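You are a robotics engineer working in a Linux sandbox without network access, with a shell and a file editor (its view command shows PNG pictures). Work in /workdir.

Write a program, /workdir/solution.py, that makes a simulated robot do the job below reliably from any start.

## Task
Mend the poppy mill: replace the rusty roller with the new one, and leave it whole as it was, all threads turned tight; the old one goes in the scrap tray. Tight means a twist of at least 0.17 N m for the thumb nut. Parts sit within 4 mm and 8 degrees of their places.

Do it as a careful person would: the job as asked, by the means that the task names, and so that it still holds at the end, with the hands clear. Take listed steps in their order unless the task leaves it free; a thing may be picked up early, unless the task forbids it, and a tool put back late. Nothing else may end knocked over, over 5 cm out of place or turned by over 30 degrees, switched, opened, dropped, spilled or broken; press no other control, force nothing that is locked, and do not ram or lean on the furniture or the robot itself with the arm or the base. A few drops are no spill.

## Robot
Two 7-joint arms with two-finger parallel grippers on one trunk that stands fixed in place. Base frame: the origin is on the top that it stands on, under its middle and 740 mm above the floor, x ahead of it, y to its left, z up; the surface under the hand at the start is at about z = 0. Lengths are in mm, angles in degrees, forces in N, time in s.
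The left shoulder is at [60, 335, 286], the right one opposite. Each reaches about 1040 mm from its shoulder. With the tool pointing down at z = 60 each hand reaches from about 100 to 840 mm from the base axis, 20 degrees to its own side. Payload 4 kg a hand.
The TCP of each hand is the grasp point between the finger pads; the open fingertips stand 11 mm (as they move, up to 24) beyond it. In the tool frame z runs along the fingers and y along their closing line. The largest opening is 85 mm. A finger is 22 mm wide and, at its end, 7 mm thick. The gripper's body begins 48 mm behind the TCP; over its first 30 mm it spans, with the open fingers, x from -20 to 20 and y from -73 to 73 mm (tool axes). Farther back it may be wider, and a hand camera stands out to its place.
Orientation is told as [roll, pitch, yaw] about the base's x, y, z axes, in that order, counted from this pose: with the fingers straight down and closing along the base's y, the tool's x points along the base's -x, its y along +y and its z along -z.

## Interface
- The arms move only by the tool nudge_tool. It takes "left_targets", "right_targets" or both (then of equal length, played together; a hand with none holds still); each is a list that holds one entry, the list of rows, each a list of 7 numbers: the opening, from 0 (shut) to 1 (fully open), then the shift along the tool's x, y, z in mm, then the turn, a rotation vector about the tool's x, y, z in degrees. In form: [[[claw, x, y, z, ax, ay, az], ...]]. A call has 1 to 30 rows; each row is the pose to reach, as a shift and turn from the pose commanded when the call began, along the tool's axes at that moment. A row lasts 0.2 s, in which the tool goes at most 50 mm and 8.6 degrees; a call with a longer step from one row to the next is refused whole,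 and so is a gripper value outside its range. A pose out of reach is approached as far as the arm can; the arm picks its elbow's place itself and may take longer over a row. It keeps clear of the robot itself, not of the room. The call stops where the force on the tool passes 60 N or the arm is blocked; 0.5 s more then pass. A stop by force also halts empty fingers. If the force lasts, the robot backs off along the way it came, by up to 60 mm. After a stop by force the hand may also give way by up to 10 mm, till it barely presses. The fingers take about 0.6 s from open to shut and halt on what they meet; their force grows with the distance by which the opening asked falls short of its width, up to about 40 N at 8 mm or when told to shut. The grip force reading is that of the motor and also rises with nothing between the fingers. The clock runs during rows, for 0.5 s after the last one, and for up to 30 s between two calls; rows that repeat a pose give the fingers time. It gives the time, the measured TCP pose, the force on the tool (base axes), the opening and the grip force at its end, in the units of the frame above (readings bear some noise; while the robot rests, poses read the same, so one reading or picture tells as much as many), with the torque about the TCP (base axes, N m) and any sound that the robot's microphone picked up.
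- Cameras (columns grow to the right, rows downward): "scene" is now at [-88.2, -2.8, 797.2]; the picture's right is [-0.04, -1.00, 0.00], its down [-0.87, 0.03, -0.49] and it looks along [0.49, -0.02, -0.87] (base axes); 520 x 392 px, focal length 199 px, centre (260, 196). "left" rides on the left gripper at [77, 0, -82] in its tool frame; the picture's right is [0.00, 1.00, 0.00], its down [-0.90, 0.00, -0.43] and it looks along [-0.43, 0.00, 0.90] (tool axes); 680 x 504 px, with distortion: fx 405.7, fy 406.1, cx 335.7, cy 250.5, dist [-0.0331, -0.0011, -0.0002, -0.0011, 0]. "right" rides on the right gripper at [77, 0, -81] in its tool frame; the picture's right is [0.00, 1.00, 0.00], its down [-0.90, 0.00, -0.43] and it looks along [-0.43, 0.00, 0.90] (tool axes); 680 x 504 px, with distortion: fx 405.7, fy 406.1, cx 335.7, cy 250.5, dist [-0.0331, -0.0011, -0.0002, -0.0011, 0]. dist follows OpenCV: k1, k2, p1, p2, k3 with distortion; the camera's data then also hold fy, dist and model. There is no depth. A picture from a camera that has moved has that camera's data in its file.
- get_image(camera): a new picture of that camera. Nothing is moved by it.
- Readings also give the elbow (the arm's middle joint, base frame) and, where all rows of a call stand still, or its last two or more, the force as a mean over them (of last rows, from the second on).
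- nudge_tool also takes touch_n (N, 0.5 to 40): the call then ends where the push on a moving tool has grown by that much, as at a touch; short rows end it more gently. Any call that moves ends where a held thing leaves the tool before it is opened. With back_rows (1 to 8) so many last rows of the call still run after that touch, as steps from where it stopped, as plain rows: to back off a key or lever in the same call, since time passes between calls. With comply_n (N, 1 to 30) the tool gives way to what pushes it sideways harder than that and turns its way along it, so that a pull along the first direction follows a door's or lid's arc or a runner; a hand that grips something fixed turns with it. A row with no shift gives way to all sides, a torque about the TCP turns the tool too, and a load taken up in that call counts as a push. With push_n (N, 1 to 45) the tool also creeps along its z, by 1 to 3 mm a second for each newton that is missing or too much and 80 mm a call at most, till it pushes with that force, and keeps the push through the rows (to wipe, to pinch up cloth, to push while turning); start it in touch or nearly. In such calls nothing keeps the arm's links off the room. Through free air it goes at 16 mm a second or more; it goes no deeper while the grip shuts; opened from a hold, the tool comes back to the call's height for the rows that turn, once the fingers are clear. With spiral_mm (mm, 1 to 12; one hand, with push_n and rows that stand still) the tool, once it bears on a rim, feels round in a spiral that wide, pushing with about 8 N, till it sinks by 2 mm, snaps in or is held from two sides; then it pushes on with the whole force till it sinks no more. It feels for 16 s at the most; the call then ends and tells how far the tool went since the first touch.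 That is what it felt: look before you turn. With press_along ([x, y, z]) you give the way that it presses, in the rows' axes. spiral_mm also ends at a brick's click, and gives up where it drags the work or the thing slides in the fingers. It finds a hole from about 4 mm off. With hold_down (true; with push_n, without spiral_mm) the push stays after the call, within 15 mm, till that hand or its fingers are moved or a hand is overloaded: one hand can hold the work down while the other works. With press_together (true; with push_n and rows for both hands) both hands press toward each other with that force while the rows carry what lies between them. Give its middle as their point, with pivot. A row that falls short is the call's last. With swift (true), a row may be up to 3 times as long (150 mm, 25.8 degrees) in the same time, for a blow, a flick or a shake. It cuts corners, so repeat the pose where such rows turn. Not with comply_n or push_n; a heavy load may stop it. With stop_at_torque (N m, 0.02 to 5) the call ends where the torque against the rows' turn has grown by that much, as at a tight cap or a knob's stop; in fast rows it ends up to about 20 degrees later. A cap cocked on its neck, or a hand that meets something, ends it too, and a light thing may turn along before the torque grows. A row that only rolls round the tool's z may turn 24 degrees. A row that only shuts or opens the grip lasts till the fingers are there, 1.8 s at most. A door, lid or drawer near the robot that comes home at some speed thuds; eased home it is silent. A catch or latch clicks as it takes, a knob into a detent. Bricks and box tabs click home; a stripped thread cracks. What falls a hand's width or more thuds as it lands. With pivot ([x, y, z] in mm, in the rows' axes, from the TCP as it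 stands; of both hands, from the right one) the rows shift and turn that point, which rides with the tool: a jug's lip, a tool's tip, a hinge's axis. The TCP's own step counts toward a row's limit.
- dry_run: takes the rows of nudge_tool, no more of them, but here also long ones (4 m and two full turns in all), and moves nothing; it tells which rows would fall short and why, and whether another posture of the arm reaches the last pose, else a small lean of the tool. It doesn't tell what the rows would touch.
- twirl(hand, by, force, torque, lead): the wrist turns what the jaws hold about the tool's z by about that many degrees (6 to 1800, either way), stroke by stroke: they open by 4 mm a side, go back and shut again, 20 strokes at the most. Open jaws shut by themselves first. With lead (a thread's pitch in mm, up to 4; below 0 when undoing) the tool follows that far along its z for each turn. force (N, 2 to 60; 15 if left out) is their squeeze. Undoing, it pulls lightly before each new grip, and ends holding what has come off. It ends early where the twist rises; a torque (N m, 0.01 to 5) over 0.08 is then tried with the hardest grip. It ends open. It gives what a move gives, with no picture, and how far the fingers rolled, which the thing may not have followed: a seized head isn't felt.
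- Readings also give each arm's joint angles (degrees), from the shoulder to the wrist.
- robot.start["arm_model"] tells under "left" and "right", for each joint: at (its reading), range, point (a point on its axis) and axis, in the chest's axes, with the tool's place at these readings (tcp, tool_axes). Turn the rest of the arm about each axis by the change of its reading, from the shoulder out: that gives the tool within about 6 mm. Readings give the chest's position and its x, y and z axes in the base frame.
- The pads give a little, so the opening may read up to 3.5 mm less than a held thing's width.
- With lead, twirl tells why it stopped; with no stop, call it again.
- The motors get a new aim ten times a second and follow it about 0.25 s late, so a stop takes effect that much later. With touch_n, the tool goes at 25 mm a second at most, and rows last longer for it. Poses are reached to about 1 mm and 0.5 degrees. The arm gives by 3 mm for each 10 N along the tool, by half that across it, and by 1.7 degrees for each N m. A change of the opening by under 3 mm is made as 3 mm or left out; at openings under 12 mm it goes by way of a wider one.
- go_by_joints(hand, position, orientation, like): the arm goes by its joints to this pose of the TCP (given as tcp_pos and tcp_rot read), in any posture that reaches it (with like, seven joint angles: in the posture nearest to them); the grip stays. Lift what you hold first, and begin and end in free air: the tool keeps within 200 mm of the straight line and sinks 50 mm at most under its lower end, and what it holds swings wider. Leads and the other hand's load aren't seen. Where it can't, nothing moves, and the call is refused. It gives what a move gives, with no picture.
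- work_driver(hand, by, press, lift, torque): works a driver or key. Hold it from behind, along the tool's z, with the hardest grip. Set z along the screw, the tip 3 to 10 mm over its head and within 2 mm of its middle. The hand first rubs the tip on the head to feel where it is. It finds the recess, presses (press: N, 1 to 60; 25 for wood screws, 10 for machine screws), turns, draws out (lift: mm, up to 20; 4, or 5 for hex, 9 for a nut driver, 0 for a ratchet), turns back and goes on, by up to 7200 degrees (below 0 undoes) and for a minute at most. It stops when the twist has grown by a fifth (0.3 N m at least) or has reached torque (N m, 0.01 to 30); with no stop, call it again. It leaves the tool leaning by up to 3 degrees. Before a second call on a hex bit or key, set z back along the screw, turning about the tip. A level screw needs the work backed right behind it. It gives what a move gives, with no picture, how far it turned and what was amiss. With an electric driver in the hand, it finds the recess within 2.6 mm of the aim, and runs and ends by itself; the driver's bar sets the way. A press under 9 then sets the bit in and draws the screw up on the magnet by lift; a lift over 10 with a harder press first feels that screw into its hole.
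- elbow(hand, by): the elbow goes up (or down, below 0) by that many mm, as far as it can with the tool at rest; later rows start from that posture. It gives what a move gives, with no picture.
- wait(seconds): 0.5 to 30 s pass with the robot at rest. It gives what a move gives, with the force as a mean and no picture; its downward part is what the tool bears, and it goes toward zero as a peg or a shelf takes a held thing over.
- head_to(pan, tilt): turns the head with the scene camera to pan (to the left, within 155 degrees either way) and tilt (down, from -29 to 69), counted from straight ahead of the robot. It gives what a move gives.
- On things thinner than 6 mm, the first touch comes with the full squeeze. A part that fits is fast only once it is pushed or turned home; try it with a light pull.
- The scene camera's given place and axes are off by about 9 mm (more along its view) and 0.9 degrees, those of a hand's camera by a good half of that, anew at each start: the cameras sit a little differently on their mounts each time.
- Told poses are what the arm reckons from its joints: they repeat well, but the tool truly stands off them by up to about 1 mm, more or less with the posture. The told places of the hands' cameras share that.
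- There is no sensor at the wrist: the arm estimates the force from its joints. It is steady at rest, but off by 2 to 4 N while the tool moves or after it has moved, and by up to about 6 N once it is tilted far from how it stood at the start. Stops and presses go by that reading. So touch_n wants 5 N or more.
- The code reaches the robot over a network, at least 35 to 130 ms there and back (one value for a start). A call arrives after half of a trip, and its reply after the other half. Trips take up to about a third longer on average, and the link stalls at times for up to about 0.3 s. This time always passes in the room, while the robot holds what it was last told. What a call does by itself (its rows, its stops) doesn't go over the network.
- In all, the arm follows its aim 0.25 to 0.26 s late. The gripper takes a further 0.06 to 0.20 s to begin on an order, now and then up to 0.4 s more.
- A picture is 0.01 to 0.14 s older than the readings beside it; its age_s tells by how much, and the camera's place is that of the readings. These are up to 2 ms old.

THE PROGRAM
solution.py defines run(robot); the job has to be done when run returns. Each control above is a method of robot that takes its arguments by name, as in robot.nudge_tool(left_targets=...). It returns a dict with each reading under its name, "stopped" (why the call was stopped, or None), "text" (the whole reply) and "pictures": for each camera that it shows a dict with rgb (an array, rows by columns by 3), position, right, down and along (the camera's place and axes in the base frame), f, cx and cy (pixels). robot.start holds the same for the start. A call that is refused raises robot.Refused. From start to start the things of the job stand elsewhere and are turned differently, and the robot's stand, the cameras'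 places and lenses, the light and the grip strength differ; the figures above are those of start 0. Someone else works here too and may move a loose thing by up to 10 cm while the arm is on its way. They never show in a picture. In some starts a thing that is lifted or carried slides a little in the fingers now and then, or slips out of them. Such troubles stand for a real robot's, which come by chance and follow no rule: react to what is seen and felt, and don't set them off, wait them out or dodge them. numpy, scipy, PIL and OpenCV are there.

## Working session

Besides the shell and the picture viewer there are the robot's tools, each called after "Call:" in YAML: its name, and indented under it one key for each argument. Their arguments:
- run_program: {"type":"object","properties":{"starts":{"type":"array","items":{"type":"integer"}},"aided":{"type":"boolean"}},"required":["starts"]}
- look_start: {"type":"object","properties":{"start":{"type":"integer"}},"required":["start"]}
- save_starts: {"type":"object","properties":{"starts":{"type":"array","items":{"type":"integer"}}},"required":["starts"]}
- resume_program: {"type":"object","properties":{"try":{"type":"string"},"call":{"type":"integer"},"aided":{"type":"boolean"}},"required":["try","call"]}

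Start 0 reads:
time_s: 0.0
left_tcp_pos: [426.7, 169.9, 305.4]
left_tcp_rot: [0.0, 0.0, 0.0]
left_wrist_force: [0.0, 0.0, 0.0]
left_ft_torque: [0.0, 0.0, 0.0]
left_opening: 85.2
left_gripper_force: 0.0
left_joint angles: [-3.9, 16.7, -36.3, 90.6, 10.1, 76.0, 146.3]
left_elbow: [177.0, 345.2, 690.0]
right_tcp_pos: [436.4, -144.2, 332.4]
right_tcp_rot: [0.0, 0.2, 0.0]
right_wrist_force: [0.0, 0.0, 0.0]
right_ft_torque: [0.0, 0.0, 0.0]
right_opening: 85.2
right_gripper_force: 0.1
right_joint angles: [-3.8, 20.1, -42.9, 82.9, 13.5, 82.4, 140.8]
right_elbow: [200.1, -346.0, 682.9]
chest position: [-0.1, 0.1, 285.7]
chest axes: [[1.0, 0.0, 0.0], [0.0, 1.0, 0.0], [0.0, 0.0, 1.0]]
head pan, tilt: [-2.2, 60.9]
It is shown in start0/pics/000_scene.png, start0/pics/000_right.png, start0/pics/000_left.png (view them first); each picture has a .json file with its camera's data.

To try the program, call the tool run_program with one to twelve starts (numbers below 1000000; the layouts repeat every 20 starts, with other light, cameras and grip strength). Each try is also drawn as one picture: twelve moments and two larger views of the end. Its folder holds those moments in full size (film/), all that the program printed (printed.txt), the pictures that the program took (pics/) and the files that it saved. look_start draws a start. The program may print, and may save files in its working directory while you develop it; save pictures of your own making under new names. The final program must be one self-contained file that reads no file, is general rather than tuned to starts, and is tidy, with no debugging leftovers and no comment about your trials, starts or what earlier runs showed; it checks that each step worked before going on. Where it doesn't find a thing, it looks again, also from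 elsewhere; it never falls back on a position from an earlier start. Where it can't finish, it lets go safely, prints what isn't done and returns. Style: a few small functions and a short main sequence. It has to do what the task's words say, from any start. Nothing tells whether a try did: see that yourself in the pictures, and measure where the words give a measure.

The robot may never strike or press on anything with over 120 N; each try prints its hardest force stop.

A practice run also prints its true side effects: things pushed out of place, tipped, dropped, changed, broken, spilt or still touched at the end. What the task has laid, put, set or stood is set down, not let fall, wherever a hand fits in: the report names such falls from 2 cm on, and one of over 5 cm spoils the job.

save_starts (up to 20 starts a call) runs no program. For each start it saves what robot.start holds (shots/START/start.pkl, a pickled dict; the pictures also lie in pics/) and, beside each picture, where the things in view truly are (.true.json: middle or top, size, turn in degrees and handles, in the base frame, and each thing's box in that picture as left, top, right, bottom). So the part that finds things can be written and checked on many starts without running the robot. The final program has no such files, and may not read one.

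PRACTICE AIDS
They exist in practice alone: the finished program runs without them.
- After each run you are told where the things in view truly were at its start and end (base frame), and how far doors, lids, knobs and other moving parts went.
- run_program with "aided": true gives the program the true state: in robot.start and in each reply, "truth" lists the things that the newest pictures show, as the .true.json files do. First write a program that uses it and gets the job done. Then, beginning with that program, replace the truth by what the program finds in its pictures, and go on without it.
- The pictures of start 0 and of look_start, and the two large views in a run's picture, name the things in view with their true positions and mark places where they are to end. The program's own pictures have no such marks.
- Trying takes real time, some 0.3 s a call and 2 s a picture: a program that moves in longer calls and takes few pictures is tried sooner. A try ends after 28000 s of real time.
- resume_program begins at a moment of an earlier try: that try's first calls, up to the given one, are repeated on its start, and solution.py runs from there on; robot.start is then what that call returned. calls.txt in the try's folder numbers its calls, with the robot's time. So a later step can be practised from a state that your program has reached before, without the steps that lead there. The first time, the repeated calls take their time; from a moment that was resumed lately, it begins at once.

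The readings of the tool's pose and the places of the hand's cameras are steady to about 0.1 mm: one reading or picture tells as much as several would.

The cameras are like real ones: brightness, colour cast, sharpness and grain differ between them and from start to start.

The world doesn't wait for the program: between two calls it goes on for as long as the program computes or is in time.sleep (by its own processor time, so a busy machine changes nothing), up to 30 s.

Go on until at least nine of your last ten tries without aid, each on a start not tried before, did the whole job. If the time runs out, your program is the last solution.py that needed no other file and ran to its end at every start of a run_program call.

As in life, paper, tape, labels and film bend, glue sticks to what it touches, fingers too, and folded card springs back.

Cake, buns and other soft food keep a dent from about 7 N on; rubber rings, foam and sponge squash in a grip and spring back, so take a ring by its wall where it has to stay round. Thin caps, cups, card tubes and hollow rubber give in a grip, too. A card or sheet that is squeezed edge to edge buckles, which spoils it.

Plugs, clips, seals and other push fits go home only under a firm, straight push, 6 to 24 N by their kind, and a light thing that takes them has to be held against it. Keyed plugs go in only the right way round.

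```bash
cd /workdir; ls -laR . | head -50; cat start0/pics/*.json
```

```text
.:
total 16
drwxr-xr-x  4 agent agent 4096 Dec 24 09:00 .
drwxr-xr-x 22 root  root  4096 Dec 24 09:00 ..
drwxr-xr-x  2 agent agent 4096 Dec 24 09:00 pics
drwxr-xr-x  3 agent agent 4096 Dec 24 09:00 start0

./pics:
total 8
drwxr-xr-x 2 agent agent 4096 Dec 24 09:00 .
drwxr-xr-x 4 agent agent 4096 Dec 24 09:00 ..

./start0:
total 12
drwxr-xr-x 3 agent agent 4096 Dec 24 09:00 .
drwxr-xr-x 4 agent agent 4096 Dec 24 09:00 ..
drwxr-xr-x 2 agent agent 4096 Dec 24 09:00 pics

./start0/pics:
total 1288
drwxr-xr-x 2 agent agent   4096 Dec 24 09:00 .
drwxr-xr-x 3 agent agent   4096 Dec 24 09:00 ..
-rw-r--r-- 1 agent agent    272 Jan  1  1970 000_left.json
-rw-r--r-- 1 agent agent 452280 Jan  1  1970 000_left.png
-rw-r--r-- 1 agent agent    272 Jan  1  1970 000_right.json
-rw-r--r-- 1 agent agent 504548 Jan  1  1970 000_right.png
-rw-r--r-- 1 agent agent    195 Jan  1  1970 000_scene.json
-rw-r--r-- 1 agent agent 334925 Jan  1  1970 000_scene.png
{"position": [350.2, 169.5, 386.5], "right": [0.0019, 1.0, 0.001], "down": [0.9031, -0.0022, 0.4296], "along": [0.4296, 0.0002, -0.9031], "f": 405.7, "cx": 335.7, "cy": 250.5, "fy": 406.1, "dist": [-0.0331, -0.0011, -0.0002, -0.0011, 0], "model": "radial", "age_s": 0.037}{"position": [360.0, -144.3, 414.7], "right": [0.0012, 1.0, 0.001], "down": [0.9041, -0.0015, 0.4274], "along": [0.4274, 0.0005, -0.9041], "f": 405.7, "cx": 335.7, "cy": 250.5, "fy": 406.1, "dist": [-0.0331, -0.0011, -0.0002, -0.0011, 0], "model": "radial", "age_s": 0.03}{"position": [-88.2, -2.8, 797.2], "right": [-0.0381, -0.9993, 0.0], "down": [-0.8733, 0.0333, -0.4861], "along": [0.4857, -0.0185, -0.8739], "f": 199.0, "cx": 260.0, "cy": 196.0, "age_s": 0.033}
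```

View /workdir/start0/pics/000_scene.png

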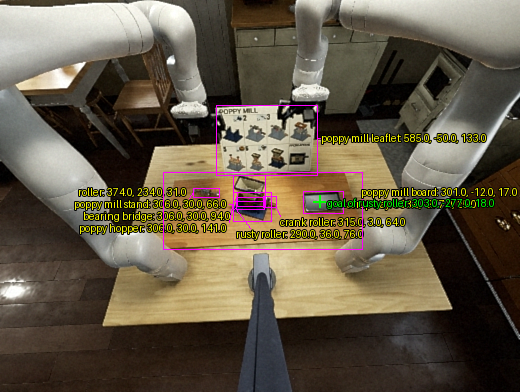

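View /workdir/start0/pics/000_right.png

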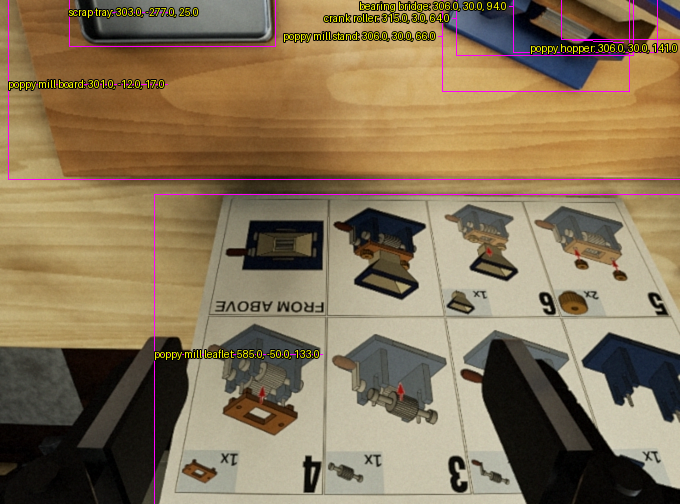

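View /workdir/start0/pics/000_left.png

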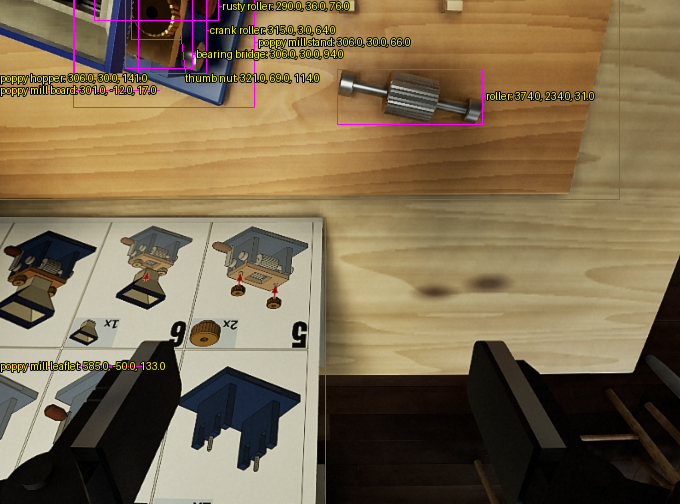

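Call:
save_starts:
  starts: [0,1,2,3,4,5,6,7,8,9,10,11,12,13,14,15,16,17,18,19]

```text
shots/0: start.pkl, pics/000_scene.true.json, pics/000_right.true.json, pics/000_left.true.json
shots/1: start.pkl, pics/000_scene.true.json, pics/000_right.true.json, pics/000_left.true.json
shots/2: start.pkl, pics/000_scene.true.json, pics/000_right.true.json, pics/000_left.true.json
shots/3: start.pkl, pics/000_scene.true.json, pics/000_right.true.json, pics/000_left.true.json
shots/4: start.pkl, pics/000_scene.true.json, pics/000_right.true.json, pics/000_left.true.json
shots/5: start.pkl, pics/000_scene.true.json, pics/000_right.true.json, pics/000_left.true.json
shots/6: start.pkl, pics/000_scene.true.json, pics/000_right.true.json, pics/000_left.true.json
shots/7: start.pkl, pics/000_scene.true.json, pics/000_right.true.json, pics/000_left.true.json
shots/8: start.pkl, pics/000_scene.true.json, pics/000_right.true.json, pics/000_left.true.json
shots/9: start.pkl, pics/000_scene.true.json, pics/000_right.true.json, pics/000_left.true.json
shots/10: start.pkl, pics/000_scene.true.json, pics/000_right.true.json, pics/000_left.true.json
shots/11: start.pkl, pics/000_scene.true.json, pics/000_right.true.json, pics/000_left.true.json
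shots/12: start.pkl, pics/000_scene.true.json, pics/000_right.true.json, pics/000_left.true.json
shots/13: start.pkl, pics/000_scene.true.json, pics/000_right.true.json, pics/000_left.true.json
shots/14: start.pkl, pics/000_scene.true.json, pics/000_right.true.json, pics/000_left.true.json
shots/15: start.pkl, pics/000_scene.true.json, pics/000_right.true.json, pics/000_left.true.json
shots/16: start.pkl, pics/000_scene.true.json, pics/000_right.true.json, pics/000_left.true.json
shots/17: start.pkl, pics/000_scene.true.json, pics/000_right.true.json, pics/000_left.true.json
shots/18: start.pkl, pics/000_scene.true.json, pics/000_right.true.json, pics/000_left.true.json
shots/19: start.pkl, pics/000_scene.true.json, pics/000_right.true.json, pics/000_left.true.json
```

Call:
look_start:
  start: 1

```text
time_s: 0.0
left_tcp_pos: [368.1, 77.0, 391.2]
left_tcp_rot: [0.0, 0.0, 0.0]
left_wrist_force: [0.0, 0.0, 0.0]
left_ft_torque: [0.0, 0.0, 0.0]
left_opening: 85.1
left_gripper_force: 0.2
left_joint angles: [43.4, 11.5, 5.4, 78.1, -1.1, 90.5, 141.9]
left_elbow: [125.0, 276.0, 697.8]
right_tcp_pos: [337.3, -166.1, 406.3]
right_tcp_rot: [0.0, 0.0, 0.0]
right_wrist_force: [0.0, 0.0, 0.0]
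right_ft_torque: [0.0, 0.0, 0.0]
right_opening: 85.1
right_gripper_force: 0.1
right_joint angles: [19.7, 1.4, -10.9, 87.0, 0.3, 91.7, 149.4]
right_elbow: [70.0, -332.1, 706.9]
chest position: [0.0, 0.0, 285.8]
chest axes: [[1.0, 0.0004, 0.0], [-0.0004, 1.0, 0.0], [0.0, 0.0, 1.0]]
head pan, tilt: [-7.4, 59.5]
pictures: runs/002_start1/pics/000_scene.png, runs/002_start1/pics/000_right.png, runs/002_start1/pics/000_left.png
```

```bash
cd /workdir; cat shots/0/pics/000_scene.true.json; echo; cat shots/0/pics/000_left.true.json; echo; python3 -c "
import pickle
d=pickle.load(open('shots/0/start.pkl','rb'))
for k,v in d.items():
    if k!='pictures': print(k,':',v)
for k,v in d['pictures'].items(): print(k,{a:(b if a!='rgb' else b.shape) for a,b in v.items()})
"; nproc; free -g; python3 -c "import cv2,scipy,numpy;print(cv2.__version__,scipy.__version__,numpy.__version__)"; pip list 2>/dev/null
```

```text
{"time_s": 0.0, "things": [{"name": "poppy mill stand", "centre": [306.0, 30.0, 66.0], "size": [140.0, 110.0, 103.0], "yaw": -111.0, "tilt": 0, "foot_top_z": [14.0, 117.0], "box": [233, 192, 271, 221]}, {"name": "crank roller", "centre": [315.0, 3.0, 64.0], "size": [163.0, 34.0, 59.0], "yaw": -111.0, "tilt": 0, "foot_top_z": [34.0, 93.0], "box": [263, 196, 276, 207]}, {"name": "roller", "centre": [374.0, 234.0, 31.0], "size": [118.0, 34.0, 34.0], "yaw": -101.0, "tilt": 0, "foot_top_z": [14.0, 48.0], "box": [193, 188, 219, 197]}, {"name": "bearing bridge", "centre": [306.0, 30.0, 94.0], "size": [100.0, 56.0, 24.0], "yaw": -111.0, "tilt": 0, "foot_top_z": [82.0, 106.0], "box": [237, 192, 265, 206]}, {"name": "poppy hopper", "centre": [306.0, 30.0, 141.0], "size": [104.0, 58.0, 87.0], "yaw": -111.0, "tilt": 0, "foot_top_z": [97.0, 184.0], "box": [233, 175, 265, 201]}, {"name":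 "thumb nut", "centre": [321.0, 69.0, 114.0], "size": [25.0, 25.0, 17.0], "yaw": -111.0, "tilt": 0, "foot_top_z": [106.0, 123.0]}, {"name": "rusty roller", "centre": [290.0, 36.0, 76.0], "size": [118.0, 34.0, 34.0], "yaw": -111.0, "tilt": 0, "foot_top_z": [59.0, 93.0], "box": [236, 197, 264, 209]}, {"name": "scrap tray", "top": [303.0, -277.0, 18.0], "size": [148.0, 78.0], "yaw": -90.0}, {"name": "poppy mill leaflet", "centre": [585.0, -50.0, 133.0], "size": [420.0, 193.0, 265.0], "yaw": -90.0, "tilt": 0, "foot_top_z": [0.0, 265.0], "box": [216, 105, 317, 175]}, {"name": "scrap tray", "centre": [303.0, -277.0, 25.0], "size": [160.0, 90.0, 22.0], "yaw": -90.0, "tilt": 0, "foot_top_z": [14.0, 36.0], "box": [303, 191, 343, 213]}, {"name": "poppy mill board", "centre": [301.0, -12.0, 17.0], "size": [820.0, 330.0, 34.0], "yaw": -90.0, "tilt": 0, "foot_top_z": [0.0, 34.0], "box": [163, 172, 362, 249]}]}
{"time_s": 0.0, "things": [{"name": "poppy mill stand", "centre": [306.0, 30.0, 66.0], "size": [140.0, 110.0, 103.0], "yaw": -111.0, "tilt": 0, "foot_top_z": [14.0, 117.0], "box": [73, -18, 254, 107]}, {"name": "crank roller", "centre": [315.0, 3.0, 64.0], "size": [163.0, 34.0, 59.0], "yaw": -111.0, "tilt": 0, "foot_top_z": [34.0, 93.0], "box": [74, -15, 206, 73]}, {"name": "roller", "centre": [374.0, 234.0, 31.0], "size": [118.0, 34.0, 34.0], "yaw": -101.0, "tilt": 0, "foot_top_z": [14.0, 48.0], "box": [337, 69, 482, 124]}, {"name": "bearing bridge", "centre": [306.0, 30.0, 94.0], "size": [100.0, 56.0, 24.0], "yaw": -111.0, "tilt": 0, "foot_top_z": [82.0, 106.0], "box": [125, -17, 192, 68]}, {"name": "poppy hopper", "centre": [306.0, 30.0, 141.0], "size": [104.0, 58.0, 87.0], "yaw": -111.0, "tilt": 0, "foot_top_z": [97.0, 184.0], "box": [-18, -16, 138, 77]}, {"name": "thumb nut",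 "centre": [321.0, 69.0, 114.0], "size": [25.0, 25.0, 17.0], "yaw": -111.0, "tilt": 0, "foot_top_z": [106.0, 123.0], "box": [131, -13, 181, 39]}, {"name": "rusty roller", "centre": [290.0, 36.0, 76.0], "size": [118.0, 34.0, 34.0], "yaw": -111.0, "tilt": 0, "foot_top_z": [59.0, 93.0], "box": [94, -17, 218, 20]}, {"name": "scrap tray", "top": [303.0, -277.0, 18.0], "size": [148.0, 78.0], "yaw": -90.0}, {"name": "poppy mill leaflet", "centre": [585.0, -50.0, 133.0], "size": [420.0, 193.0, 265.0], "yaw": -90.0, "tilt": 0, "foot_top_z": [0.0, 265.0], "box": [-20, 217, 325, 519]}, {"name": "scrap tray", "centre": [303.0, -277.0, 25.0], "size": [160.0, 90.0, 22.0], "yaw": -90.0, "tilt": 0, "foot_top_z": [14.0, 36.0]}, {"name": "poppy mill board", "centre": [301.0, -12.0, 17.0], "size": [820.0, 330.0, 34.0], "yaw": -90.0, "tilt": 0, "foot_top_z": [0.0, 34.0], "box": [-20, -13, 619, 199]}]}
stopped : None
text : time_s: 0.0
left_tcp_pos: [426.7, 169.9, 305.4]
left_tcp_rot: [0.0, 0.0, 0.0]
left_wrist_force: [0.0, 0.0, 0.0]
left_ft_torque: [0.0, 0.0, 0.0]
left_opening: 85.2
left_gripper_force: 0.0
left_joint angles: [-3.9, 16.7, -36.3, 90.6, 10.1, 76.0, 146.3]
left_elbow: [177.0, 345.2, 690.0]
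right_tcp_pos: [436.4, -144.2, 332.4]
right_tcp_rot: [0.0, 0.2, 0.0]
right_wrist_force: [0.0, 0.0, 0.0]
right_ft_torque: [0.0, 0.0, 0.0]
right_opening: 85.2
right_gripper_force: 0.1
right_joint angles: [-3.8, 20.1, -42.9, 82.9, 13.5, 82.4, 140.8]
right_elbow: [200.1, -346.0, 682.9]
chest position: [-0.1, 0.1, 285.7]
chest axes: [[1.0, 0.0, 0.0], [0.0, 1.0, 0.0], [0.0, 0.0, 1.0]]
head pan, tilt: [-2.2, 60.9]
time_s : 0.0
left_tcp_pos : [426.7, 169.9, 305.4]
left_tcp_rot : [0.0, 0.0, 0.0]
left_wrist_force : [0.0, 0.0, 0.0]
left_ft_torque : [0.0, 0.0, 0.0]
left_opening : 85.2
left_gripper_force : 0.0
left_joint angles : [-3.9, 16.7, -36.3, 90.6, 10.1, 76.0, 146.3]
left_elbow : [177.0, 345.2, 690.0]
right_tcp_pos : [436.4, -144.2, 332.4]
right_tcp_rot : [0.0, 0.2, 0.0]
right_wrist_force : [0.0, 0.0, 0.0]
right_ft_torque : [0.0, 0.0, 0.0]
right_opening : 85.2
right_gripper_force : 0.1
right_joint angles : [-3.8, 20.1, -42.9, 82.9, 13.5, 82.4, 140.8]
right_elbow : [200.1, -346.0, 682.9]
chest position : [-0.1, 0.1, 285.7]
chest axes : [[1.0, 0.0, 0.0], [0.0, 1.0, 0.0], [0.0, 0.0, 1.0]]
head pan, tilt : [-2.2, 60.9]
arm_model : {'left': {'at': [-3.9, 16.72, -36.3, 90.61, 10.12, 76.03, 146.32], 'range': [[-175.0, 175.0], [-126.0, 126.0], [-175.0, 175.0], [2.0, 145.0], [-175.0, 175.0], [-117.0, 117.0], [-175.0, 175.0]], 'point': [[60.0, 330.0, -128.3], [59.6, 335.4, 0.0], [119.6, 345.8, 201.5], [176.7, 344.6, 404.1], [341.7, 227.0, 354.7], [427.1, 169.8, 329.1], [426.9, 169.8, 161.6]], 'axis': [[0.0, 0.0, -1.0], [-0.068, 0.9977, 0.0], [0.287, 0.0196, 0.9577], [0.5109, 0.8426, -0.1703], [0.8072, -0.5383, -0.2421], [0.5549, 0.8319, 0.0002], [-0.0005, 0.0005, -1.0]], 'slides': [False, False, False, False, False, False, False], 'tcp': [426.9, 169.8, 19.6], 'tool_axes': [[-1.0, 0.0005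, 0.0005], [0.0005, 1.0, 0.0005], [-0.0005, 0.0005, -1.0]]}, 'right': {'at': [-3.76, 20.08, -42.86, 82.9, 13.51, 82.43, 140.85], 'range': [[-175.0, 175.0], [-126.0, 126.0], [-175.0, 175.0], [2.0, 145.0], [-175.0, 175.0], [-117.0, 117.0], [-175.0, 175.0]], 'point': [[60.0, -330.0, -128.3], [59.6, -335.4, 0.0], [131.3, -346.5, 197.6], [199.6, -346.3, 396.7], [356.0, -210.9, 370.3], [437.3, -144.4, 356.2], [436.7, -144.2, 188.7]], 'axis': [[0.0, 0.0, 1.0], [0.0656, 0.9978, 0.0], [-0.3426, 0.0225, -0.9392], [-0.5894, 0.7734, 0.2335], [-0.7683, -0.6259, 0.1337], [-0.6314, 0.7755, 0.0022], [0.0029, -0.0004, 1.0]], 'slides': [False, False, False, False, False, False, False], 'tcp': [436.3, -144.2, 46.7], 'tool_axes': [[-1.0, 0.0, 0.0029], [0.0, 1.0, 0.0004], [-0.0029, 0.0004, -1.0]]}}
scene {'position': array([-88.2,  -2.8, 797.2]), 'right': array([-0.0381, -0.9993,  0.    ]), 'down': array([-0.8733,  0.0333, -0.4861]), 'along': array([ 0.4857, -0.0185, -0.8739]), 'f': 199.0, 'cx': 260.0, 'cy': 196.0, 'age_s': 0.033, 'rgb': (392, 520, 3)}
right {'position': array([ 360. , -144.3,  414.7]), 'right': array([0.0012, 1.    , 0.001 ]), 'down': array([ 0.9041, -0.0015,  0.4274]), 'along': array([ 4.274e-01,  5.000e-04, -9.041e-01]), 'f': 405.7, 'cx': 335.7, 'cy': 250.5, 'fy': 406.1, 'dist': array([-0.0331, -0.0011, -0.0002, -0.0011,  0.    ]), 'model': 'radial', 'age_s': 0.03, 'rgb': (504, 680, 3)}
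left {'position': array([350.2, 169.5, 386.5]), 'right': array([0.0019, 1.    , 0.001 ]), 'down': array([ 0.9031, -0.0022,  0.4296]), 'along': array([ 4.296e-01,  2.000e-04, -9.031e-01]), 'f': 405.7, 'cx': 335.7, 'cy': 250.5, 'fy': 406.1, 'dist': array([-0.0331, -0.0011, -0.0002, -0.0011,  0.    ]), 'model': 'radial', 'age_s': 0.037, 'rgb': (504, 680, 3)}
2
               total        used        free      shared  buff/cache   available
Mem:               3           0           3           0           0           3
Swap:              0           0           0
4.12.0 1.16.1 2.3.5
```

View /workdir/runs/002_start1/pics/000_left.png

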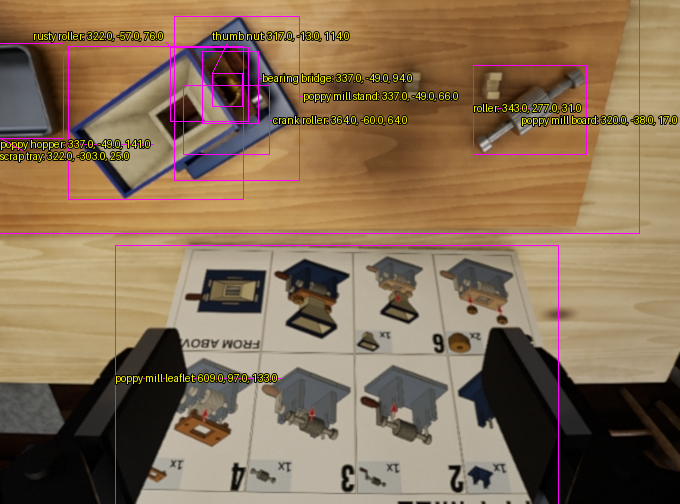

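View /workdir/runs/002_start1/pics/000_right.png

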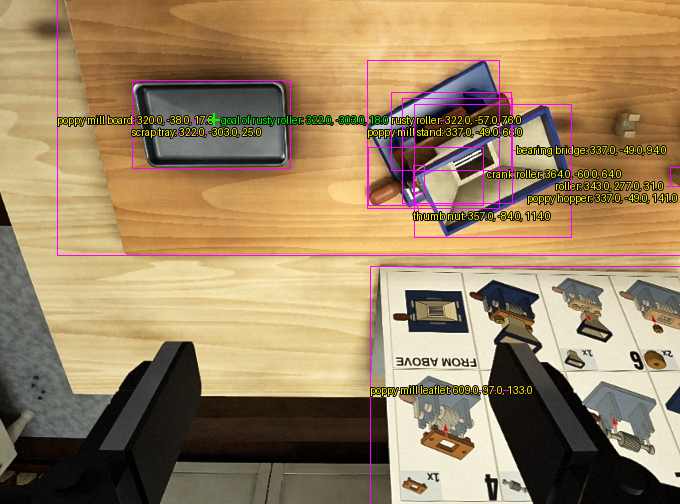

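```bash
cd /workdir; cat > tab.py <<'E'
import json,pickle
for s in range(20):
    th={}
    for c in ('scene','left','right'):
        for t in json.load(open(f'shots/{s}/pics/000_{c}.true.json'))['things']:
            if 'centre' in t: th[(t['name'],tuple(t['centre']))]=t
    d=pickle.load(open(f'shots/{s}/start.pkl','rb'))
    print('---',s,d['left_tcp_pos'],d['right_tcp_pos'],d['head pan, tilt'],d['chest position'])
    for k,t in sorted(th.items()):
        print('   ',t['name'].ljust(20),t['centre'],t['size'],t['yaw'],t['foot_top_z'])
E
python3 tab.py
python3 -c "
from PIL import Image
W=Image.new('RGB',(5*400,4*300))
for s in range(20):
    im=Image.open(f'shots/{s}/pics/000_scene.png').crop((110,70,410,295)).resize((400,300),Image.LANCZOS)
    W.paste(im,((s%5)*400,(s//5)*300))
W.save('pics/all_scene.png')
"
```

```text
--- 0 [426.7, 169.9, 305.4] [436.4, -144.2, 332.4] [-2.2, 60.9] [-0.1, 0.1, 285.7]
    bearing bridge       [306.0, 30.0, 94.0] [100.0, 56.0, 24.0] -111.0 [82.0, 106.0]
    crank roller         [315.0, 3.0, 64.0] [163.0, 34.0, 59.0] -111.0 [34.0, 93.0]
    poppy hopper         [306.0, 30.0, 141.0] [104.0, 58.0, 87.0] -111.0 [97.0, 184.0]
    poppy mill board     [301.0, -12.0, 17.0] [820.0, 330.0, 34.0] -90.0 [0.0, 34.0]
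    poppy mill leaflet   [585.0, -50.0, 133.0] [420.0, 193.0, 265.0] -90.0 [0.0, 265.0]
    poppy mill stand     [306.0, 30.0, 66.0] [140.0, 110.0, 103.0] -111.0 [14.0, 117.0]
    roller               [374.0, 234.0, 31.0] [118.0, 34.0, 34.0] -101.0 [14.0, 48.0]
    rusty roller         [290.0, 36.0, 76.0] [118.0, 34.0, 34.0] -111.0 [59.0, 93.0]
    scrap tray           [303.0, -277.0, 25.0] [160.0, 90.0, 22.0] -90.0 [14.0, 36.0]
    thumb nut            [321.0, 69.0, 114.0] [25.0, 25.0, 17.0] -111.0 [106.0, 123.0]
--- 1 [368.1, 77.0, 391.2] [337.3, -166.1, 406.3] [-7.4, 59.5] [0.0, 0.0, 285.8]
    bearing bridge       [337.0, -49.0, 94.0] [100.0, 56.0, 24.0] -61.0 [82.0, 106.0]
    crank roller         [364.0, -60.0, 64.0] [163.0, 34.0, 59.0] -61.0 [34.0, 93.0]
    poppy hopper         [337.0, -49.0, 141.0] [104.0, 58.0, 87.0] -61.0 [97.0, 184.0]
    poppy mill board     [320.0, -38.0, 17.0] [820.0, 330.0, 34.0] -90.0 [0.0, 34.0]
    poppy mill leaflet   [609.0, 97.0, 133.0] [420.0, 193.0, 265.0] -91.0 [0.0, 265.0]
    poppy mill stand     [337.0, -49.0, 66.0] [140.0, 110.0, 103.0] -61.0 [14.0, 117.0]
    roller               [343.0, 277.0, 31.0] [118.0, 34.0, 34.0] -52.0 [14.0, 48.0]
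    rusty roller         [322.0, -57.0, 76.0] [118.0, 34.0, 34.0] -61.0 [59.0, 93.0]
    scrap tray           [322.0, -303.0, 25.0] [160.0, 90.0, 22.0] -90.0 [14.0, 36.0]
    thumb nut            [317.0, -13.0, 114.0] [25.0, 25.0, 17.0] -61.0 [106.0, 123.0]
    thumb nut            [357.0, -84.0, 114.0] [25.0, 25.0, 17.0] -61.0 [106.0, 123.0]
--- 2 [536.5, 85.9, 324.3] [363.5, -282.0, 365.5] [-11.6, 62.4] [0.0, 0.1, 285.9]
    bearing bridge       [281.0, -37.0, 94.0] [100.0, 56.0, 24.0] -57.0 [82.0, 106.0]
    crank roller         [308.0, -46.0, 64.0] [163.0, 34.0, 59.0] -57.0 [34.0, 93.0]
    poppy hopper         [281.0, -37.0, 141.0] [104.0, 58.0, 87.0] -57.0 [97.0, 184.0]
    poppy mill board     [339.0, -65.0, 17.0] [820.0, 330.0, 34.0] -90.0 [0.0, 34.0]
    poppy mill leaflet   [621.0, -87.0, 133.0] [420.0, 193.0, 265.0] -90.0 [0.0, 265.0]
    poppy mill stand     [281.0, -37.0, 66.0] [140.0, 110.0, 103.0] -57.0 [14.0, 117.0]
    roller               [309.0, 188.0, 31.0] [118.0, 34.0, 34.0] 95.0 [14.0, 48.0]
    rusty roller         [266.0, -47.0, 76.0] [118.0, 34.0, 34.0] -57.0 [59.0, 93.0]
    scrap tray           [337.0, -330.0, 25.0] [160.0, 90.0, 22.0] -90.0 [14.0, 36.0]
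    thumb nut            [259.0, -3.0, 114.0] [25.0, 25.0, 17.0] -57.0 [106.0, 123.0]
    thumb nut            [304.0, -72.0, 114.0] [25.0, 25.0, 17.0] -57.0 [106.0, 123.0]
--- 3 [452.6, 80.7, 323.8] [450.0, -306.1, 321.6] [-2.4, 59.2] [0.1, -0.2, 285.9]
    bearing bridge       [335.0, -67.0, 94.0] [100.0, 56.0, 24.0] -69.0 [82.0, 106.0]
    crank roller         [360.0, -81.0, 64.0] [163.0, 34.0, 59.0] -69.0 [34.0, 93.0]
    poppy hopper         [335.0, -67.0, 141.0] [104.0, 58.0, 87.0] -69.0 [97.0, 184.0]
    poppy mill board     [334.0, -14.0, 17.0] [820.0, 330.0, 34.0] -91.0 [0.0, 34.0]
    poppy mill leaflet   [635.0, 0.0, 133.0] [420.0, 193.0, 265.0] -90.0 [0.0, 265.0]
    poppy mill stand     [335.0, -67.0, 66.0] [140.0, 110.0, 103.0] -69.0 [14.0, 117.0]
    roller               [394.0, 252.0, 31.0] [118.0, 34.0, 34.0] -107.0 [14.0, 48.0]
    rusty roller         [319.0, -73.0, 76.0] [118.0, 34.0, 34.0] -69.0 [59.0, 93.0]
    scrap tray           [330.0, -279.0, 25.0] [160.0, 90.0, 22.0] -91.0 [14.0, 36.0]
    thumb nut            [350.0, -105.0, 114.0] [25.0, 25.0, 17.0] -69.0 [106.0, 123.0]
--- 4 [367.1, 81.4, 349.6] [410.8, -207.1, 370.6] [-3.3, 57.5] [-0.2, -0.0, 286.0]
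    bearing bridge       [375.0, -76.0, 94.0] [100.0, 56.0, 24.0] -100.0 [82.0, 106.0]
    crank roller         [389.0, -101.0, 64.0] [163.0, 34.0, 59.0] -100.0 [34.0, 93.0]
    poppy hopper         [375.0, -76.0, 141.0] [104.0, 58.0, 87.0] -100.0 [97.0, 184.0]
    poppy mill board     [354.0, -31.0, 17.0] [820.0, 330.0, 34.0] -90.0 [0.0, 34.0]
    poppy mill leaflet   [635.0, 0.0, 133.0] [420.0, 193.0, 265.0] -90.0 [0.0, 265.0]
    poppy mill stand     [375.0, -76.0, 66.0] [140.0, 110.0, 103.0] -100.0 [14.0, 117.0]
    roller               [365.0, 290.0, 31.0] [118.0, 34.0, 34.0] -138.0 [14.0, 48.0]
    rusty roller         [358.0, -73.0, 76.0] [118.0, 34.0, 34.0] -100.0 [59.0, 93.0]
    scrap tray           [354.0, -296.0, 25.0] [160.0, 90.0, 22.0] -90.0 [14.0, 36.0]
    thumb nut            [368.0, -116.0, 114.0] [25.0, 25.0, 17.0] -100.0 [106.0, 123.0]
    thumb nut            [383.0, -36.0, 114.0] [25.0, 25.0, 17.0] -100.0 [106.0, 123.0]
--- 5 [434.8, 149.7, 323.3] [425.0, -175.0, 356.3] [11.1, 66.7] [-0.0, 0.0, 285.7]
    bearing bridge       [378.0, 24.0, 94.0] [100.0, 56.0, 24.0] -84.0 [82.0, 106.0]
    crank roller         [398.0, 3.0, 64.0] [163.0, 34.0, 59.0] -84.0 [34.0, 93.0]
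    poppy hopper         [378.0, 24.0, 141.0] [104.0, 58.0, 87.0] -84.0 [97.0, 184.0]
    poppy mill board     [304.0, 39.0, 17.0] [820.0, 330.0, 34.0] -91.0 [0.0, 34.0]
    poppy mill leaflet   [585.0, 50.0, 133.0] [420.0, 193.0, 265.0] -90.0 [0.0, 265.0]
    poppy mill stand     [378.0, 24.0, 66.0] [140.0, 110.0, 103.0] -84.0 [14.0, 117.0]
    roller               [256.0, 202.0, 31.0] [118.0, 34.0, 34.0] 77.0 [14.0, 48.0]
    rusty roller         [360.0, 22.0, 76.0] [118.0, 34.0, 34.0] -84.0 [59.0, 93.0]
    scrap tray           [301.0, -226.0, 25.0] [160.0, 90.0, 22.0] -91.0 [14.0, 36.0]
    thumb nut            [374.0, 64.0, 114.0] [25.0, 25.0, 17.0] -84.0 [106.0, 123.0]
    thumb nut            [382.0, -17.0, 114.0] [25.0, 25.0, 17.0] -84.0 [106.0, 123.0]
--- 6 [441.1, 129.8, 310.6] [330.2, -180.8, 395.1] [-10.0, 68.8] [-0.0, -0.0, 285.8]
    bearing bridge       [277.0, -53.0, 94.0] [100.0, 56.0, 24.0] -108.0 [82.0, 106.0]
    crank roller         [287.0, -79.0, 64.0] [163.0, 34.0, 59.0] -108.0 [34.0, 93.0]
    poppy hopper         [277.0, -53.0, 141.0] [104.0, 58.0, 87.0] -108.0 [97.0, 184.0]
    poppy mill board     [334.0, -79.0, 17.0] [820.0, 330.0, 34.0] -91.0 [0.0, 34.0]
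    poppy mill leaflet   [624.0, -83.0, 133.0] [420.0, 193.0, 265.0] -89.0 [0.0, 265.0]
    poppy mill stand     [277.0, -53.0, 66.0] [140.0, 110.0, 103.0] -108.0 [14.0, 117.0]
    roller               [321.0, 251.0, 31.0] [118.0, 34.0, 34.0] 170.0 [14.0, 48.0]
    rusty roller         [260.0, -47.0, 76.0] [118.0, 34.0, 34.0] -108.0 [59.0, 93.0]
    scrap tray           [331.0, -344.0, 25.0] [160.0, 90.0, 22.0] -91.0 [14.0, 36.0]
    thumb nut            [265.0, -92.0, 114.0] [25.0, 25.0, 17.0] -108.0 [106.0, 123.0]
--- 7 [344.8, 150.6, 394.8] [336.4, -169.5, 411.4] [-5.9, 63.7] [-0.2, 0.1, 285.9]
    bearing bridge       [266.0, 10.0, 94.0] [100.0, 56.0, 24.0] -106.0 [82.0, 106.0]
    crank roller         [277.0, -17.0, 64.0] [163.0, 34.0, 59.0] -106.0 [34.0, 93.0]
    poppy hopper         [266.0, 10.0, 141.0] [104.0, 58.0, 87.0] -106.0 [97.0, 184.0]
    poppy mill board     [334.0, -32.0, 17.0] [820.0, 330.0, 34.0] -89.0 [0.0, 34.0]
    poppy mill leaflet   [633.0, 8.0, 133.0] [420.0, 193.0, 265.0] -90.0 [0.0, 265.0]
    poppy mill stand     [266.0, 10.0, 66.0] [140.0, 110.0, 103.0] -106.0 [14.0, 117.0]
    roller               [414.0, 249.0, 31.0] [118.0, 34.0, 34.0] -54.0 [14.0, 48.0]
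    rusty roller         [249.0, 14.0, 76.0] [118.0, 34.0, 34.0] -106.0 [59.0, 93.0]
    scrap tray           [337.0, -297.0, 25.0] [160.0, 90.0, 22.0] -89.0 [14.0, 36.0]
    thumb nut            [255.0, -30.0, 114.0] [25.0, 25.0, 17.0] -106.0 [106.0, 123.0]
    thumb nut            [277.0, 49.0, 114.0] [25.0, 25.0, 17.0] -106.0 [106.0, 123.0]
--- 8 [336.6, 167.4, 400.7] [341.2, -157.7, 400.7] [4.1, 62.9] [0.0, 0.0, 285.8]
    bearing bridge       [346.0, -15.0, 94.0] [100.0, 56.0, 24.0] -106.0 [82.0, 106.0]
    crank roller         [357.0, -41.0, 64.0] [163.0, 34.0, 59.0] -106.0 [34.0, 93.0]
    poppy hopper         [346.0, -15.0, 141.0] [104.0, 58.0, 87.0] -106.0 [97.0, 184.0]
    poppy mill board     [325.0, 4.0, 17.0] [820.0, 330.0, 34.0] -92.0 [0.0, 34.0]
    poppy mill leaflet   [624.0, -54.0, 133.0] [420.0, 193.0, 265.0] -89.0 [0.0, 265.0]
    poppy mill stand     [346.0, -15.0, 66.0] [140.0, 110.0, 103.0] -106.0 [14.0, 117.0]
    roller               [382.0, 283.0, 31.0] [118.0, 34.0, 34.0] 73.0 [14.0, 48.0]
    rusty roller         [329.0, -10.0, 76.0] [118.0, 34.0, 34.0] -106.0 [59.0, 93.0]
    scrap tray           [314.0, -261.0, 25.0] [160.0, 90.0, 22.0] -92.0 [14.0, 36.0]
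    thumb nut            [335.0, -54.0, 114.0] [25.0, 25.0, 17.0] -106.0 [106.0, 123.0]
    thumb nut            [357.0, 25.0, 114.0] [25.0, 25.0, 17.0] -106.0 [106.0, 123.0]
--- 9 [457.7, 45.7, 408.2] [344.5, -303.9, 397.4] [-2.7, 59.3] [-0.1, -0.1, 285.8]
    bearing bridge       [342.0, -100.0, 94.0] [100.0, 56.0, 24.0] -110.0 [82.0, 106.0]
    crank roller         [351.0, -127.0, 64.0] [163.0, 34.0, 59.0] -110.0 [34.0, 93.0]
    poppy hopper         [342.0, -100.0, 141.0] [104.0, 58.0, 87.0] -110.0 [97.0, 184.0]
    poppy mill board     [360.0, -50.0, 17.0] [820.0, 330.0, 34.0] -90.0 [0.0, 34.0]
    poppy mill leaflet   [635.0, -50.0, 133.0] [420.0, 193.0, 265.0] -90.0 [0.0, 265.0]
    poppy mill stand     [342.0, -100.0, 66.0] [140.0, 110.0, 103.0] -110.0 [14.0, 117.0]
    roller               [313.0, 212.0, 31.0] [118.0, 34.0, 34.0] -100.0 [14.0, 48.0]
    rusty roller         [326.0, -94.0, 76.0] [118.0, 34.0, 34.0] -110.0 [59.0, 93.0]
    scrap tray           [360.0, -315.0, 25.0] [160.0, 90.0, 22.0] -90.0 [14.0, 36.0]
    thumb nut            [328.0, -139.0, 114.0] [25.0, 25.0, 17.0] -110.0 [106.0, 123.0]
    thumb nut            [357.0, -62.0, 114.0] [25.0, 25.0, 17.0] -110.0 [106.0, 123.0]
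--- 10 [368.8, 77.1, 341.7] [403.9, -221.5, 380.3] [-12.5, 56.4] [0.1, -0.2, 285.8]
    bearing bridge       [397.0, -30.0, 94.0] [100.0, 56.0, 24.0] -63.0 [82.0, 106.0]
    crank roller         [423.0, -42.0, 64.0] [163.0, 34.0, 59.0] -63.0 [34.0, 93.0]
    poppy hopper         [397.0, -30.0, 141.0] [104.0, 58.0, 87.0] -63.0 [97.0, 184.0]
    poppy mill board     [331.0, -86.0, 17.0] [820.0, 330.0, 34.0] -94.0 [0.0, 34.0]
    poppy mill leaflet   [635.0, -100.0, 133.0] [420.0, 193.0, 265.0] -90.0 [0.0, 265.0]
    poppy mill stand     [397.0, -30.0, 66.0] [140.0, 110.0, 103.0] -63.0 [14.0, 117.0]
    roller               [429.0, 135.0, 31.0] [118.0, 34.0, 34.0] -170.0 [14.0, 48.0]
    rusty roller         [381.0, -38.0, 76.0] [118.0, 34.0, 34.0] -63.0 [59.0, 93.0]
    scrap tray           [313.0, -351.0, 25.0] [160.0, 90.0, 22.0] -94.0 [14.0, 36.0]
    thumb nut            [378.0, 7.0, 114.0] [25.0, 25.0, 17.0] -63.0 [106.0, 123.0]
    thumb nut            [415.0, -67.0, 114.0] [25.0, 25.0, 17.0] -63.0 [106.0, 123.0]
--- 11 [368.9, 74.6, 392.7] [455.5, -296.6, 361.8] [3.2, 61.1] [0.0, -0.0, 285.8]
    bearing bridge       [302.0, -93.0, 94.0] [100.0, 56.0, 24.0] -50.0 [82.0, 106.0]
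    crank roller         [330.0, -99.0, 64.0] [163.0, 34.0, 59.0] -50.0 [34.0, 93.0]
    poppy hopper         [302.0, -93.0, 141.0] [104.0, 58.0, 87.0] -50.0 [97.0, 184.0]
    poppy mill board     [300.0, -18.0, 17.0] [820.0, 330.0, 34.0] -90.0 [0.0, 34.0]
    poppy mill leaflet   [586.0, -65.0, 133.0] [420.0, 193.0, 265.0] -91.0 [0.0, 265.0]
    poppy mill stand     [302.0, -93.0, 66.0] [140.0, 110.0, 103.0] -50.0 [14.0, 117.0]
    roller               [331.0, 310.0, 31.0] [118.0, 34.0, 34.0] -3.0 [14.0, 48.0]
    rusty roller         [289.0, -105.0, 76.0] [118.0, 34.0, 34.0] -50.0 [59.0, 93.0]
    scrap tray           [301.0, -283.0, 25.0] [160.0, 90.0, 22.0] -90.0 [14.0, 36.0]
    thumb nut            [276.0, -62.0, 114.0] [25.0, 25.0, 17.0] -50.0 [106.0, 123.0]
    thumb nut            [328.0, -125.0, 114.0] [25.0, 25.0, 17.0] -50.0 [106.0, 123.0]
--- 12 [426.7, 171.2, 344.4] [405.1, -218.4, 360.4] [4.1, 68.8] [-0.1, -0.1, 285.8]
    bearing bridge       [275.0, -22.0, 94.0] [100.0, 56.0, 24.0] -44.0 [82.0, 106.0]
    crank roller         [303.0, -25.0, 64.0] [163.0, 34.0, 59.0] -44.0 [34.0, 93.0]
    poppy hopper         [275.0, -22.0, 141.0] [104.0, 58.0, 87.0] -44.0 [97.0, 184.0]
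    poppy mill board     [310.0, 50.0, 17.0] [820.0, 330.0, 34.0] -90.0 [0.0, 34.0]
    poppy mill leaflet   [585.0, 50.0, 133.0] [420.0, 193.0, 265.0] -90.0 [0.0, 265.0]
    poppy mill stand     [275.0, -22.0, 66.0] [140.0, 110.0, 103.0] -44.0 [14.0, 117.0]
    roller               [350.0, 319.0, 31.0] [118.0, 34.0, 34.0] 110.0 [14.0, 48.0]
    rusty roller         [263.0, -35.0, 76.0] [118.0, 34.0, 34.0] -44.0 [59.0, 93.0]
    scrap tray           [310.0, -215.0, 25.0] [160.0, 90.0, 22.0] -90.0 [14.0, 36.0]
    thumb nut            [245.0, 6.0, 114.0] [25.0, 25.0, 17.0] -44.0 [106.0, 123.0]
    thumb nut            [304.0, -51.0, 114.0] [25.0, 25.0, 17.0] -44.0 [106.0, 123.0]
--- 13 [433.2, 465.7, 393.6] [376.3, -1.8, 326.0] [13.4, 61.0] [0.2, -0.1, 285.8]
    bearing bridge       [252.0, 135.0, 94.0] [100.0, 56.0, 24.0] -65.0 [82.0, 106.0]
    crank roller         [278.0, 122.0, 64.0] [163.0, 34.0, 59.0] -65.0 [34.0, 93.0]
    poppy hopper         [252.0, 135.0, 141.0] [104.0, 58.0, 87.0] -65.0 [97.0, 184.0]
    poppy mill board     [321.0, 137.0, 17.0] [820.0, 330.0, 34.0] -91.0 [0.0, 34.0]
    poppy mill leaflet   [623.0, 92.0, 133.0] [420.0, 193.0, 265.0] -87.0 [0.0, 265.0]
    poppy mill stand     [252.0, 135.0, 66.0] [140.0, 110.0, 103.0] -65.0 [14.0, 117.0]
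    roller               [386.0, 360.0, 31.0] [118.0, 34.0, 34.0] -113.0 [14.0, 48.0]
    rusty roller         [236.0, 127.0, 76.0] [118.0, 34.0, 34.0] -65.0 [59.0, 93.0]
    scrap tray           [315.0, -128.0, 25.0] [160.0, 90.0, 22.0] -91.0 [14.0, 36.0]
    thumb nut            [269.0, 97.0, 114.0] [25.0, 25.0, 17.0] -65.0 [106.0, 123.0]
--- 14 [360.2, 107.1, 402.8] [464.9, -281.4, 343.9] [-2.4, 61.7] [0.1, 0.1, 285.9]
    bearing bridge       [365.0, -59.0, 94.0] [100.0, 56.0, 24.0] -59.0 [82.0, 106.0]
    crank roller         [392.0, -69.0, 64.0] [163.0, 34.0, 59.0] -59.0 [34.0, 93.0]
    poppy hopper         [365.0, -59.0, 141.0] [104.0, 58.0, 87.0] -59.0 [97.0, 184.0]
    poppy mill board     [324.0, -32.0, 17.0] [820.0, 330.0, 34.0] -93.0 [0.0, 34.0]
    poppy mill leaflet   [635.0, -50.0, 133.0] [420.0, 193.0, 265.0] -90.0 [0.0, 265.0]
    poppy mill stand     [365.0, -59.0, 66.0] [140.0, 110.0, 103.0] -59.0 [14.0, 117.0]
    roller               [337.0, 202.0, 33.0] [118.0, 34.0, 34.0] -93.0 [14.0, 52.0]
    rusty roller         [350.0, -68.0, 76.0] [118.0, 34.0, 34.0] -59.0 [59.0, 93.0]
    scrap tray           [310.0, -297.0, 25.0] [160.0, 90.0, 22.0] -93.0 [14.0, 36.0]
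    thumb nut            [344.0, -24.0, 114.0] [25.0, 25.0, 17.0] -59.0 [106.0, 123.0]
    thumb nut            [386.0, -94.0, 114.0] [25.0, 25.0, 17.0] -59.0 [106.0, 123.0]
--- 15 [387.0, 249.4, 307.2] [371.6, -62.4, 312.1] [7.3, 62.3] [0.2, 0.0, 285.7]
    bearing bridge       [267.0, 42.0, 94.0] [100.0, 56.0, 24.0] -107.0 [82.0, 106.0]
    crank roller         [277.0, 16.0, 64.0] [163.0, 34.0, 59.0] -107.0 [34.0, 93.0]
    poppy hopper         [267.0, 42.0, 141.0] [104.0, 58.0, 87.0] -107.0 [97.0, 184.0]
    poppy mill board     [310.0, 50.0, 17.0] [820.0, 330.0, 34.0] -90.0 [0.0, 34.0]
    poppy mill leaflet   [585.0, 50.0, 133.0] [420.0, 193.0, 265.0] -90.0 [0.0, 265.0]
    poppy mill stand     [267.0, 42.0, 66.0] [140.0, 110.0, 103.0] -107.0 [14.0, 117.0]
    roller               [371.0, 332.0, 31.0] [118.0, 34.0, 34.0] -72.0 [14.0, 48.0]
    rusty roller         [250.0, 48.0, 76.0] [118.0, 34.0, 34.0] -107.0 [59.0, 93.0]
    scrap tray           [310.0, -215.0, 25.0] [160.0, 90.0, 22.0] -90.0 [14.0, 36.0]
    thumb nut            [255.0, 3.0, 114.0] [25.0, 25.0, 17.0] -107.0 [106.0, 123.0]
    thumb nut            [279.0, 82.0, 114.0] [25.0, 25.0, 17.0] -107.0 [106.0, 123.0]
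--- 16 [540.6, 54.3, 344.0] [343.5, -304.6, 391.7] [-13.6, 62.3] [-0.2, 0.0, 285.7]
    bearing bridge       [266.0, -103.0, 94.0] [100.0, 56.0, 24.0] -109.0 [82.0, 106.0]
    crank roller         [276.0, -131.0, 64.0] [163.0, 34.0, 59.0] -109.0 [34.0, 93.0]
    poppy hopper         [266.0, -103.0, 141.0] [104.0, 58.0, 87.0] -109.0 [97.0, 184.0]
    poppy mill board     [321.0, -61.0, 17.0] [820.0, 330.0, 34.0] -88.0 [0.0, 34.0]
    poppy mill leaflet   [634.0, -57.0, 133.0] [420.0, 193.0, 265.0] -89.0 [0.0, 265.0]
    poppy mill stand     [266.0, -103.0, 66.0] [140.0, 110.0, 103.0] -109.0 [14.0, 117.0]
    roller               [370.0, 189.0, 31.0] [118.0, 34.0, 34.0] -103.0 [14.0, 48.0]
    rusty roller         [249.0, -98.0, 76.0] [118.0, 34.0, 34.0] -109.0 [59.0, 93.0]
    scrap tray           [330.0, -326.0, 25.0] [160.0, 90.0, 22.0] -88.0 [14.0, 36.0]
    thumb nut            [253.0, -142.0, 114.0] [25.0, 25.0, 17.0] -109.0 [106.0, 123.0]
--- 17 [460.0, -0.3, 406.9] [436.3, -469.8, 398.1] [-8.4, 58.8] [0.0, 0.0, 285.7]
    bearing bridge       [329.0, -165.0, 94.0] [100.0, 56.0, 24.0] -59.0 [82.0, 106.0]
    crank roller         [356.0, -175.0, 64.0] [163.0, 34.0, 59.0] -59.0 [34.0, 93.0]
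    poppy hopper         [329.0, -165.0, 141.0] [104.0, 58.0, 87.0] -59.0 [97.0, 184.0]
    poppy mill board     [341.0, -91.0, 17.0] [820.0, 330.0, 34.0] -90.0 [0.0, 34.0]
    poppy mill leaflet   [635.0, -100.0, 133.0] [420.0, 193.0, 265.0] -90.0 [0.0, 265.0]
    poppy mill stand     [329.0, -165.0, 66.0] [140.0, 110.0, 103.0] -59.0 [14.0, 117.0]
    roller               [421.0, 155.0, 31.0] [118.0, 34.0, 34.0] -78.0 [14.0, 48.0]
    rusty roller         [314.0, -174.0, 76.0] [118.0, 34.0, 34.0] -59.0 [59.0, 93.0]
    scrap tray           [343.0, -356.0, 25.0] [160.0, 90.0, 22.0] -90.0 [14.0, 36.0]
    thumb nut            [308.0, -130.0, 114.0] [25.0, 25.0, 17.0] -59.0 [106.0, 123.0]
    thumb nut            [350.0, -200.0, 114.0] [25.0, 25.0, 17.0] -59.0 [106.0, 123.0]
--- 18 [543.5, -10.7, 283.9] [329.9, -319.8, 374.5] [-0.6, 64.6] [-0.0, 0.0, 285.8]
    bearing bridge       [338.0, -148.0, 94.0] [100.0, 56.0, 24.0] -63.0 [82.0, 106.0]
    crank roller         [364.0, -160.0, 64.0] [163.0, 34.0, 59.0] -63.0 [34.0, 93.0]
    poppy hopper         [338.0, -148.0, 141.0] [104.0, 58.0, 87.0] -63.0 [97.0, 184.0]
    poppy mill board     [288.0, -74.0, 17.0] [820.0, 330.0, 34.0] -90.0 [0.0, 34.0]
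    poppy mill leaflet   [577.0, -102.0, 133.0] [420.0, 193.0, 265.0] -90.0 [0.0, 265.0]
    poppy mill stand     [338.0, -148.0, 66.0] [140.0, 110.0, 103.0] -63.0 [14.0, 117.0]
    roller               [322.0, 220.0, 31.0] [118.0, 34.0, 34.0] -180.0 [11.0, 50.0]
    rusty roller         [322.0, -156.0, 76.0] [118.0, 34.0, 34.0] -63.0 [57.0, 95.0]
    scrap tray           [287.0, -339.0, 25.0] [160.0, 90.0, 22.0] -90.0 [14.0, 36.0]
    thumb nut            [319.0, -111.0, 114.0] [25.0, 25.0, 17.0] -63.0 [106.0, 123.0]
    thumb nut            [357.0, -184.0, 114.0] [25.0, 25.0, 17.0] -63.0 [106.0, 123.0]
--- 19 [347.7, 144.3, 385.7] [445.6, -112.4, 329.8] [-2.5, 56.2] [0.1, 0.0, 285.9]
    bearing bridge       [398.0, 48.0, 94.0] [100.0, 56.0, 24.0] -54.0 [82.0, 106.0]
    crank roller         [426.0, 40.0, 64.0] [163.0, 34.0, 59.0] -54.0 [34.0, 93.0]
    poppy hopper         [398.0, 48.0, 141.0] [104.0, 58.0, 87.0] -54.0 [97.0, 184.0]
    poppy mill board     [339.0, 4.0, 17.0] [820.0, 330.0, 34.0] -88.0 [0.0, 34.0]
    poppy mill leaflet   [635.0, -3.0, 133.0] [420.0, 193.0, 265.0] -89.0 [0.0, 265.0]
    poppy mill stand     [398.0, 48.0, 66.0] [140.0, 110.0, 103.0] -54.0 [14.0, 117.0]
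    roller               [382.0, 233.0, 31.0] [118.0, 34.0, 34.0] 79.0 [14.0, 48.0]
    rusty roller         [384.0, 38.0, 76.0] [118.0, 34.0, 34.0] -54.0 [59.0, 93.0]
    scrap tray           [349.0, -261.0, 25.0] [160.0, 90.0, 22.0] -88.0 [14.0, 36.0]
    thumb nut            [374.0, 82.0, 114.0] [25.0, 25.0, 17.0] -54.0 [106.0, 123.0]
    thumb nut            [422.0, 15.0, 114.0] [25.0, 25.0, 17.0] -54.0 [106.0, 123.0]
```

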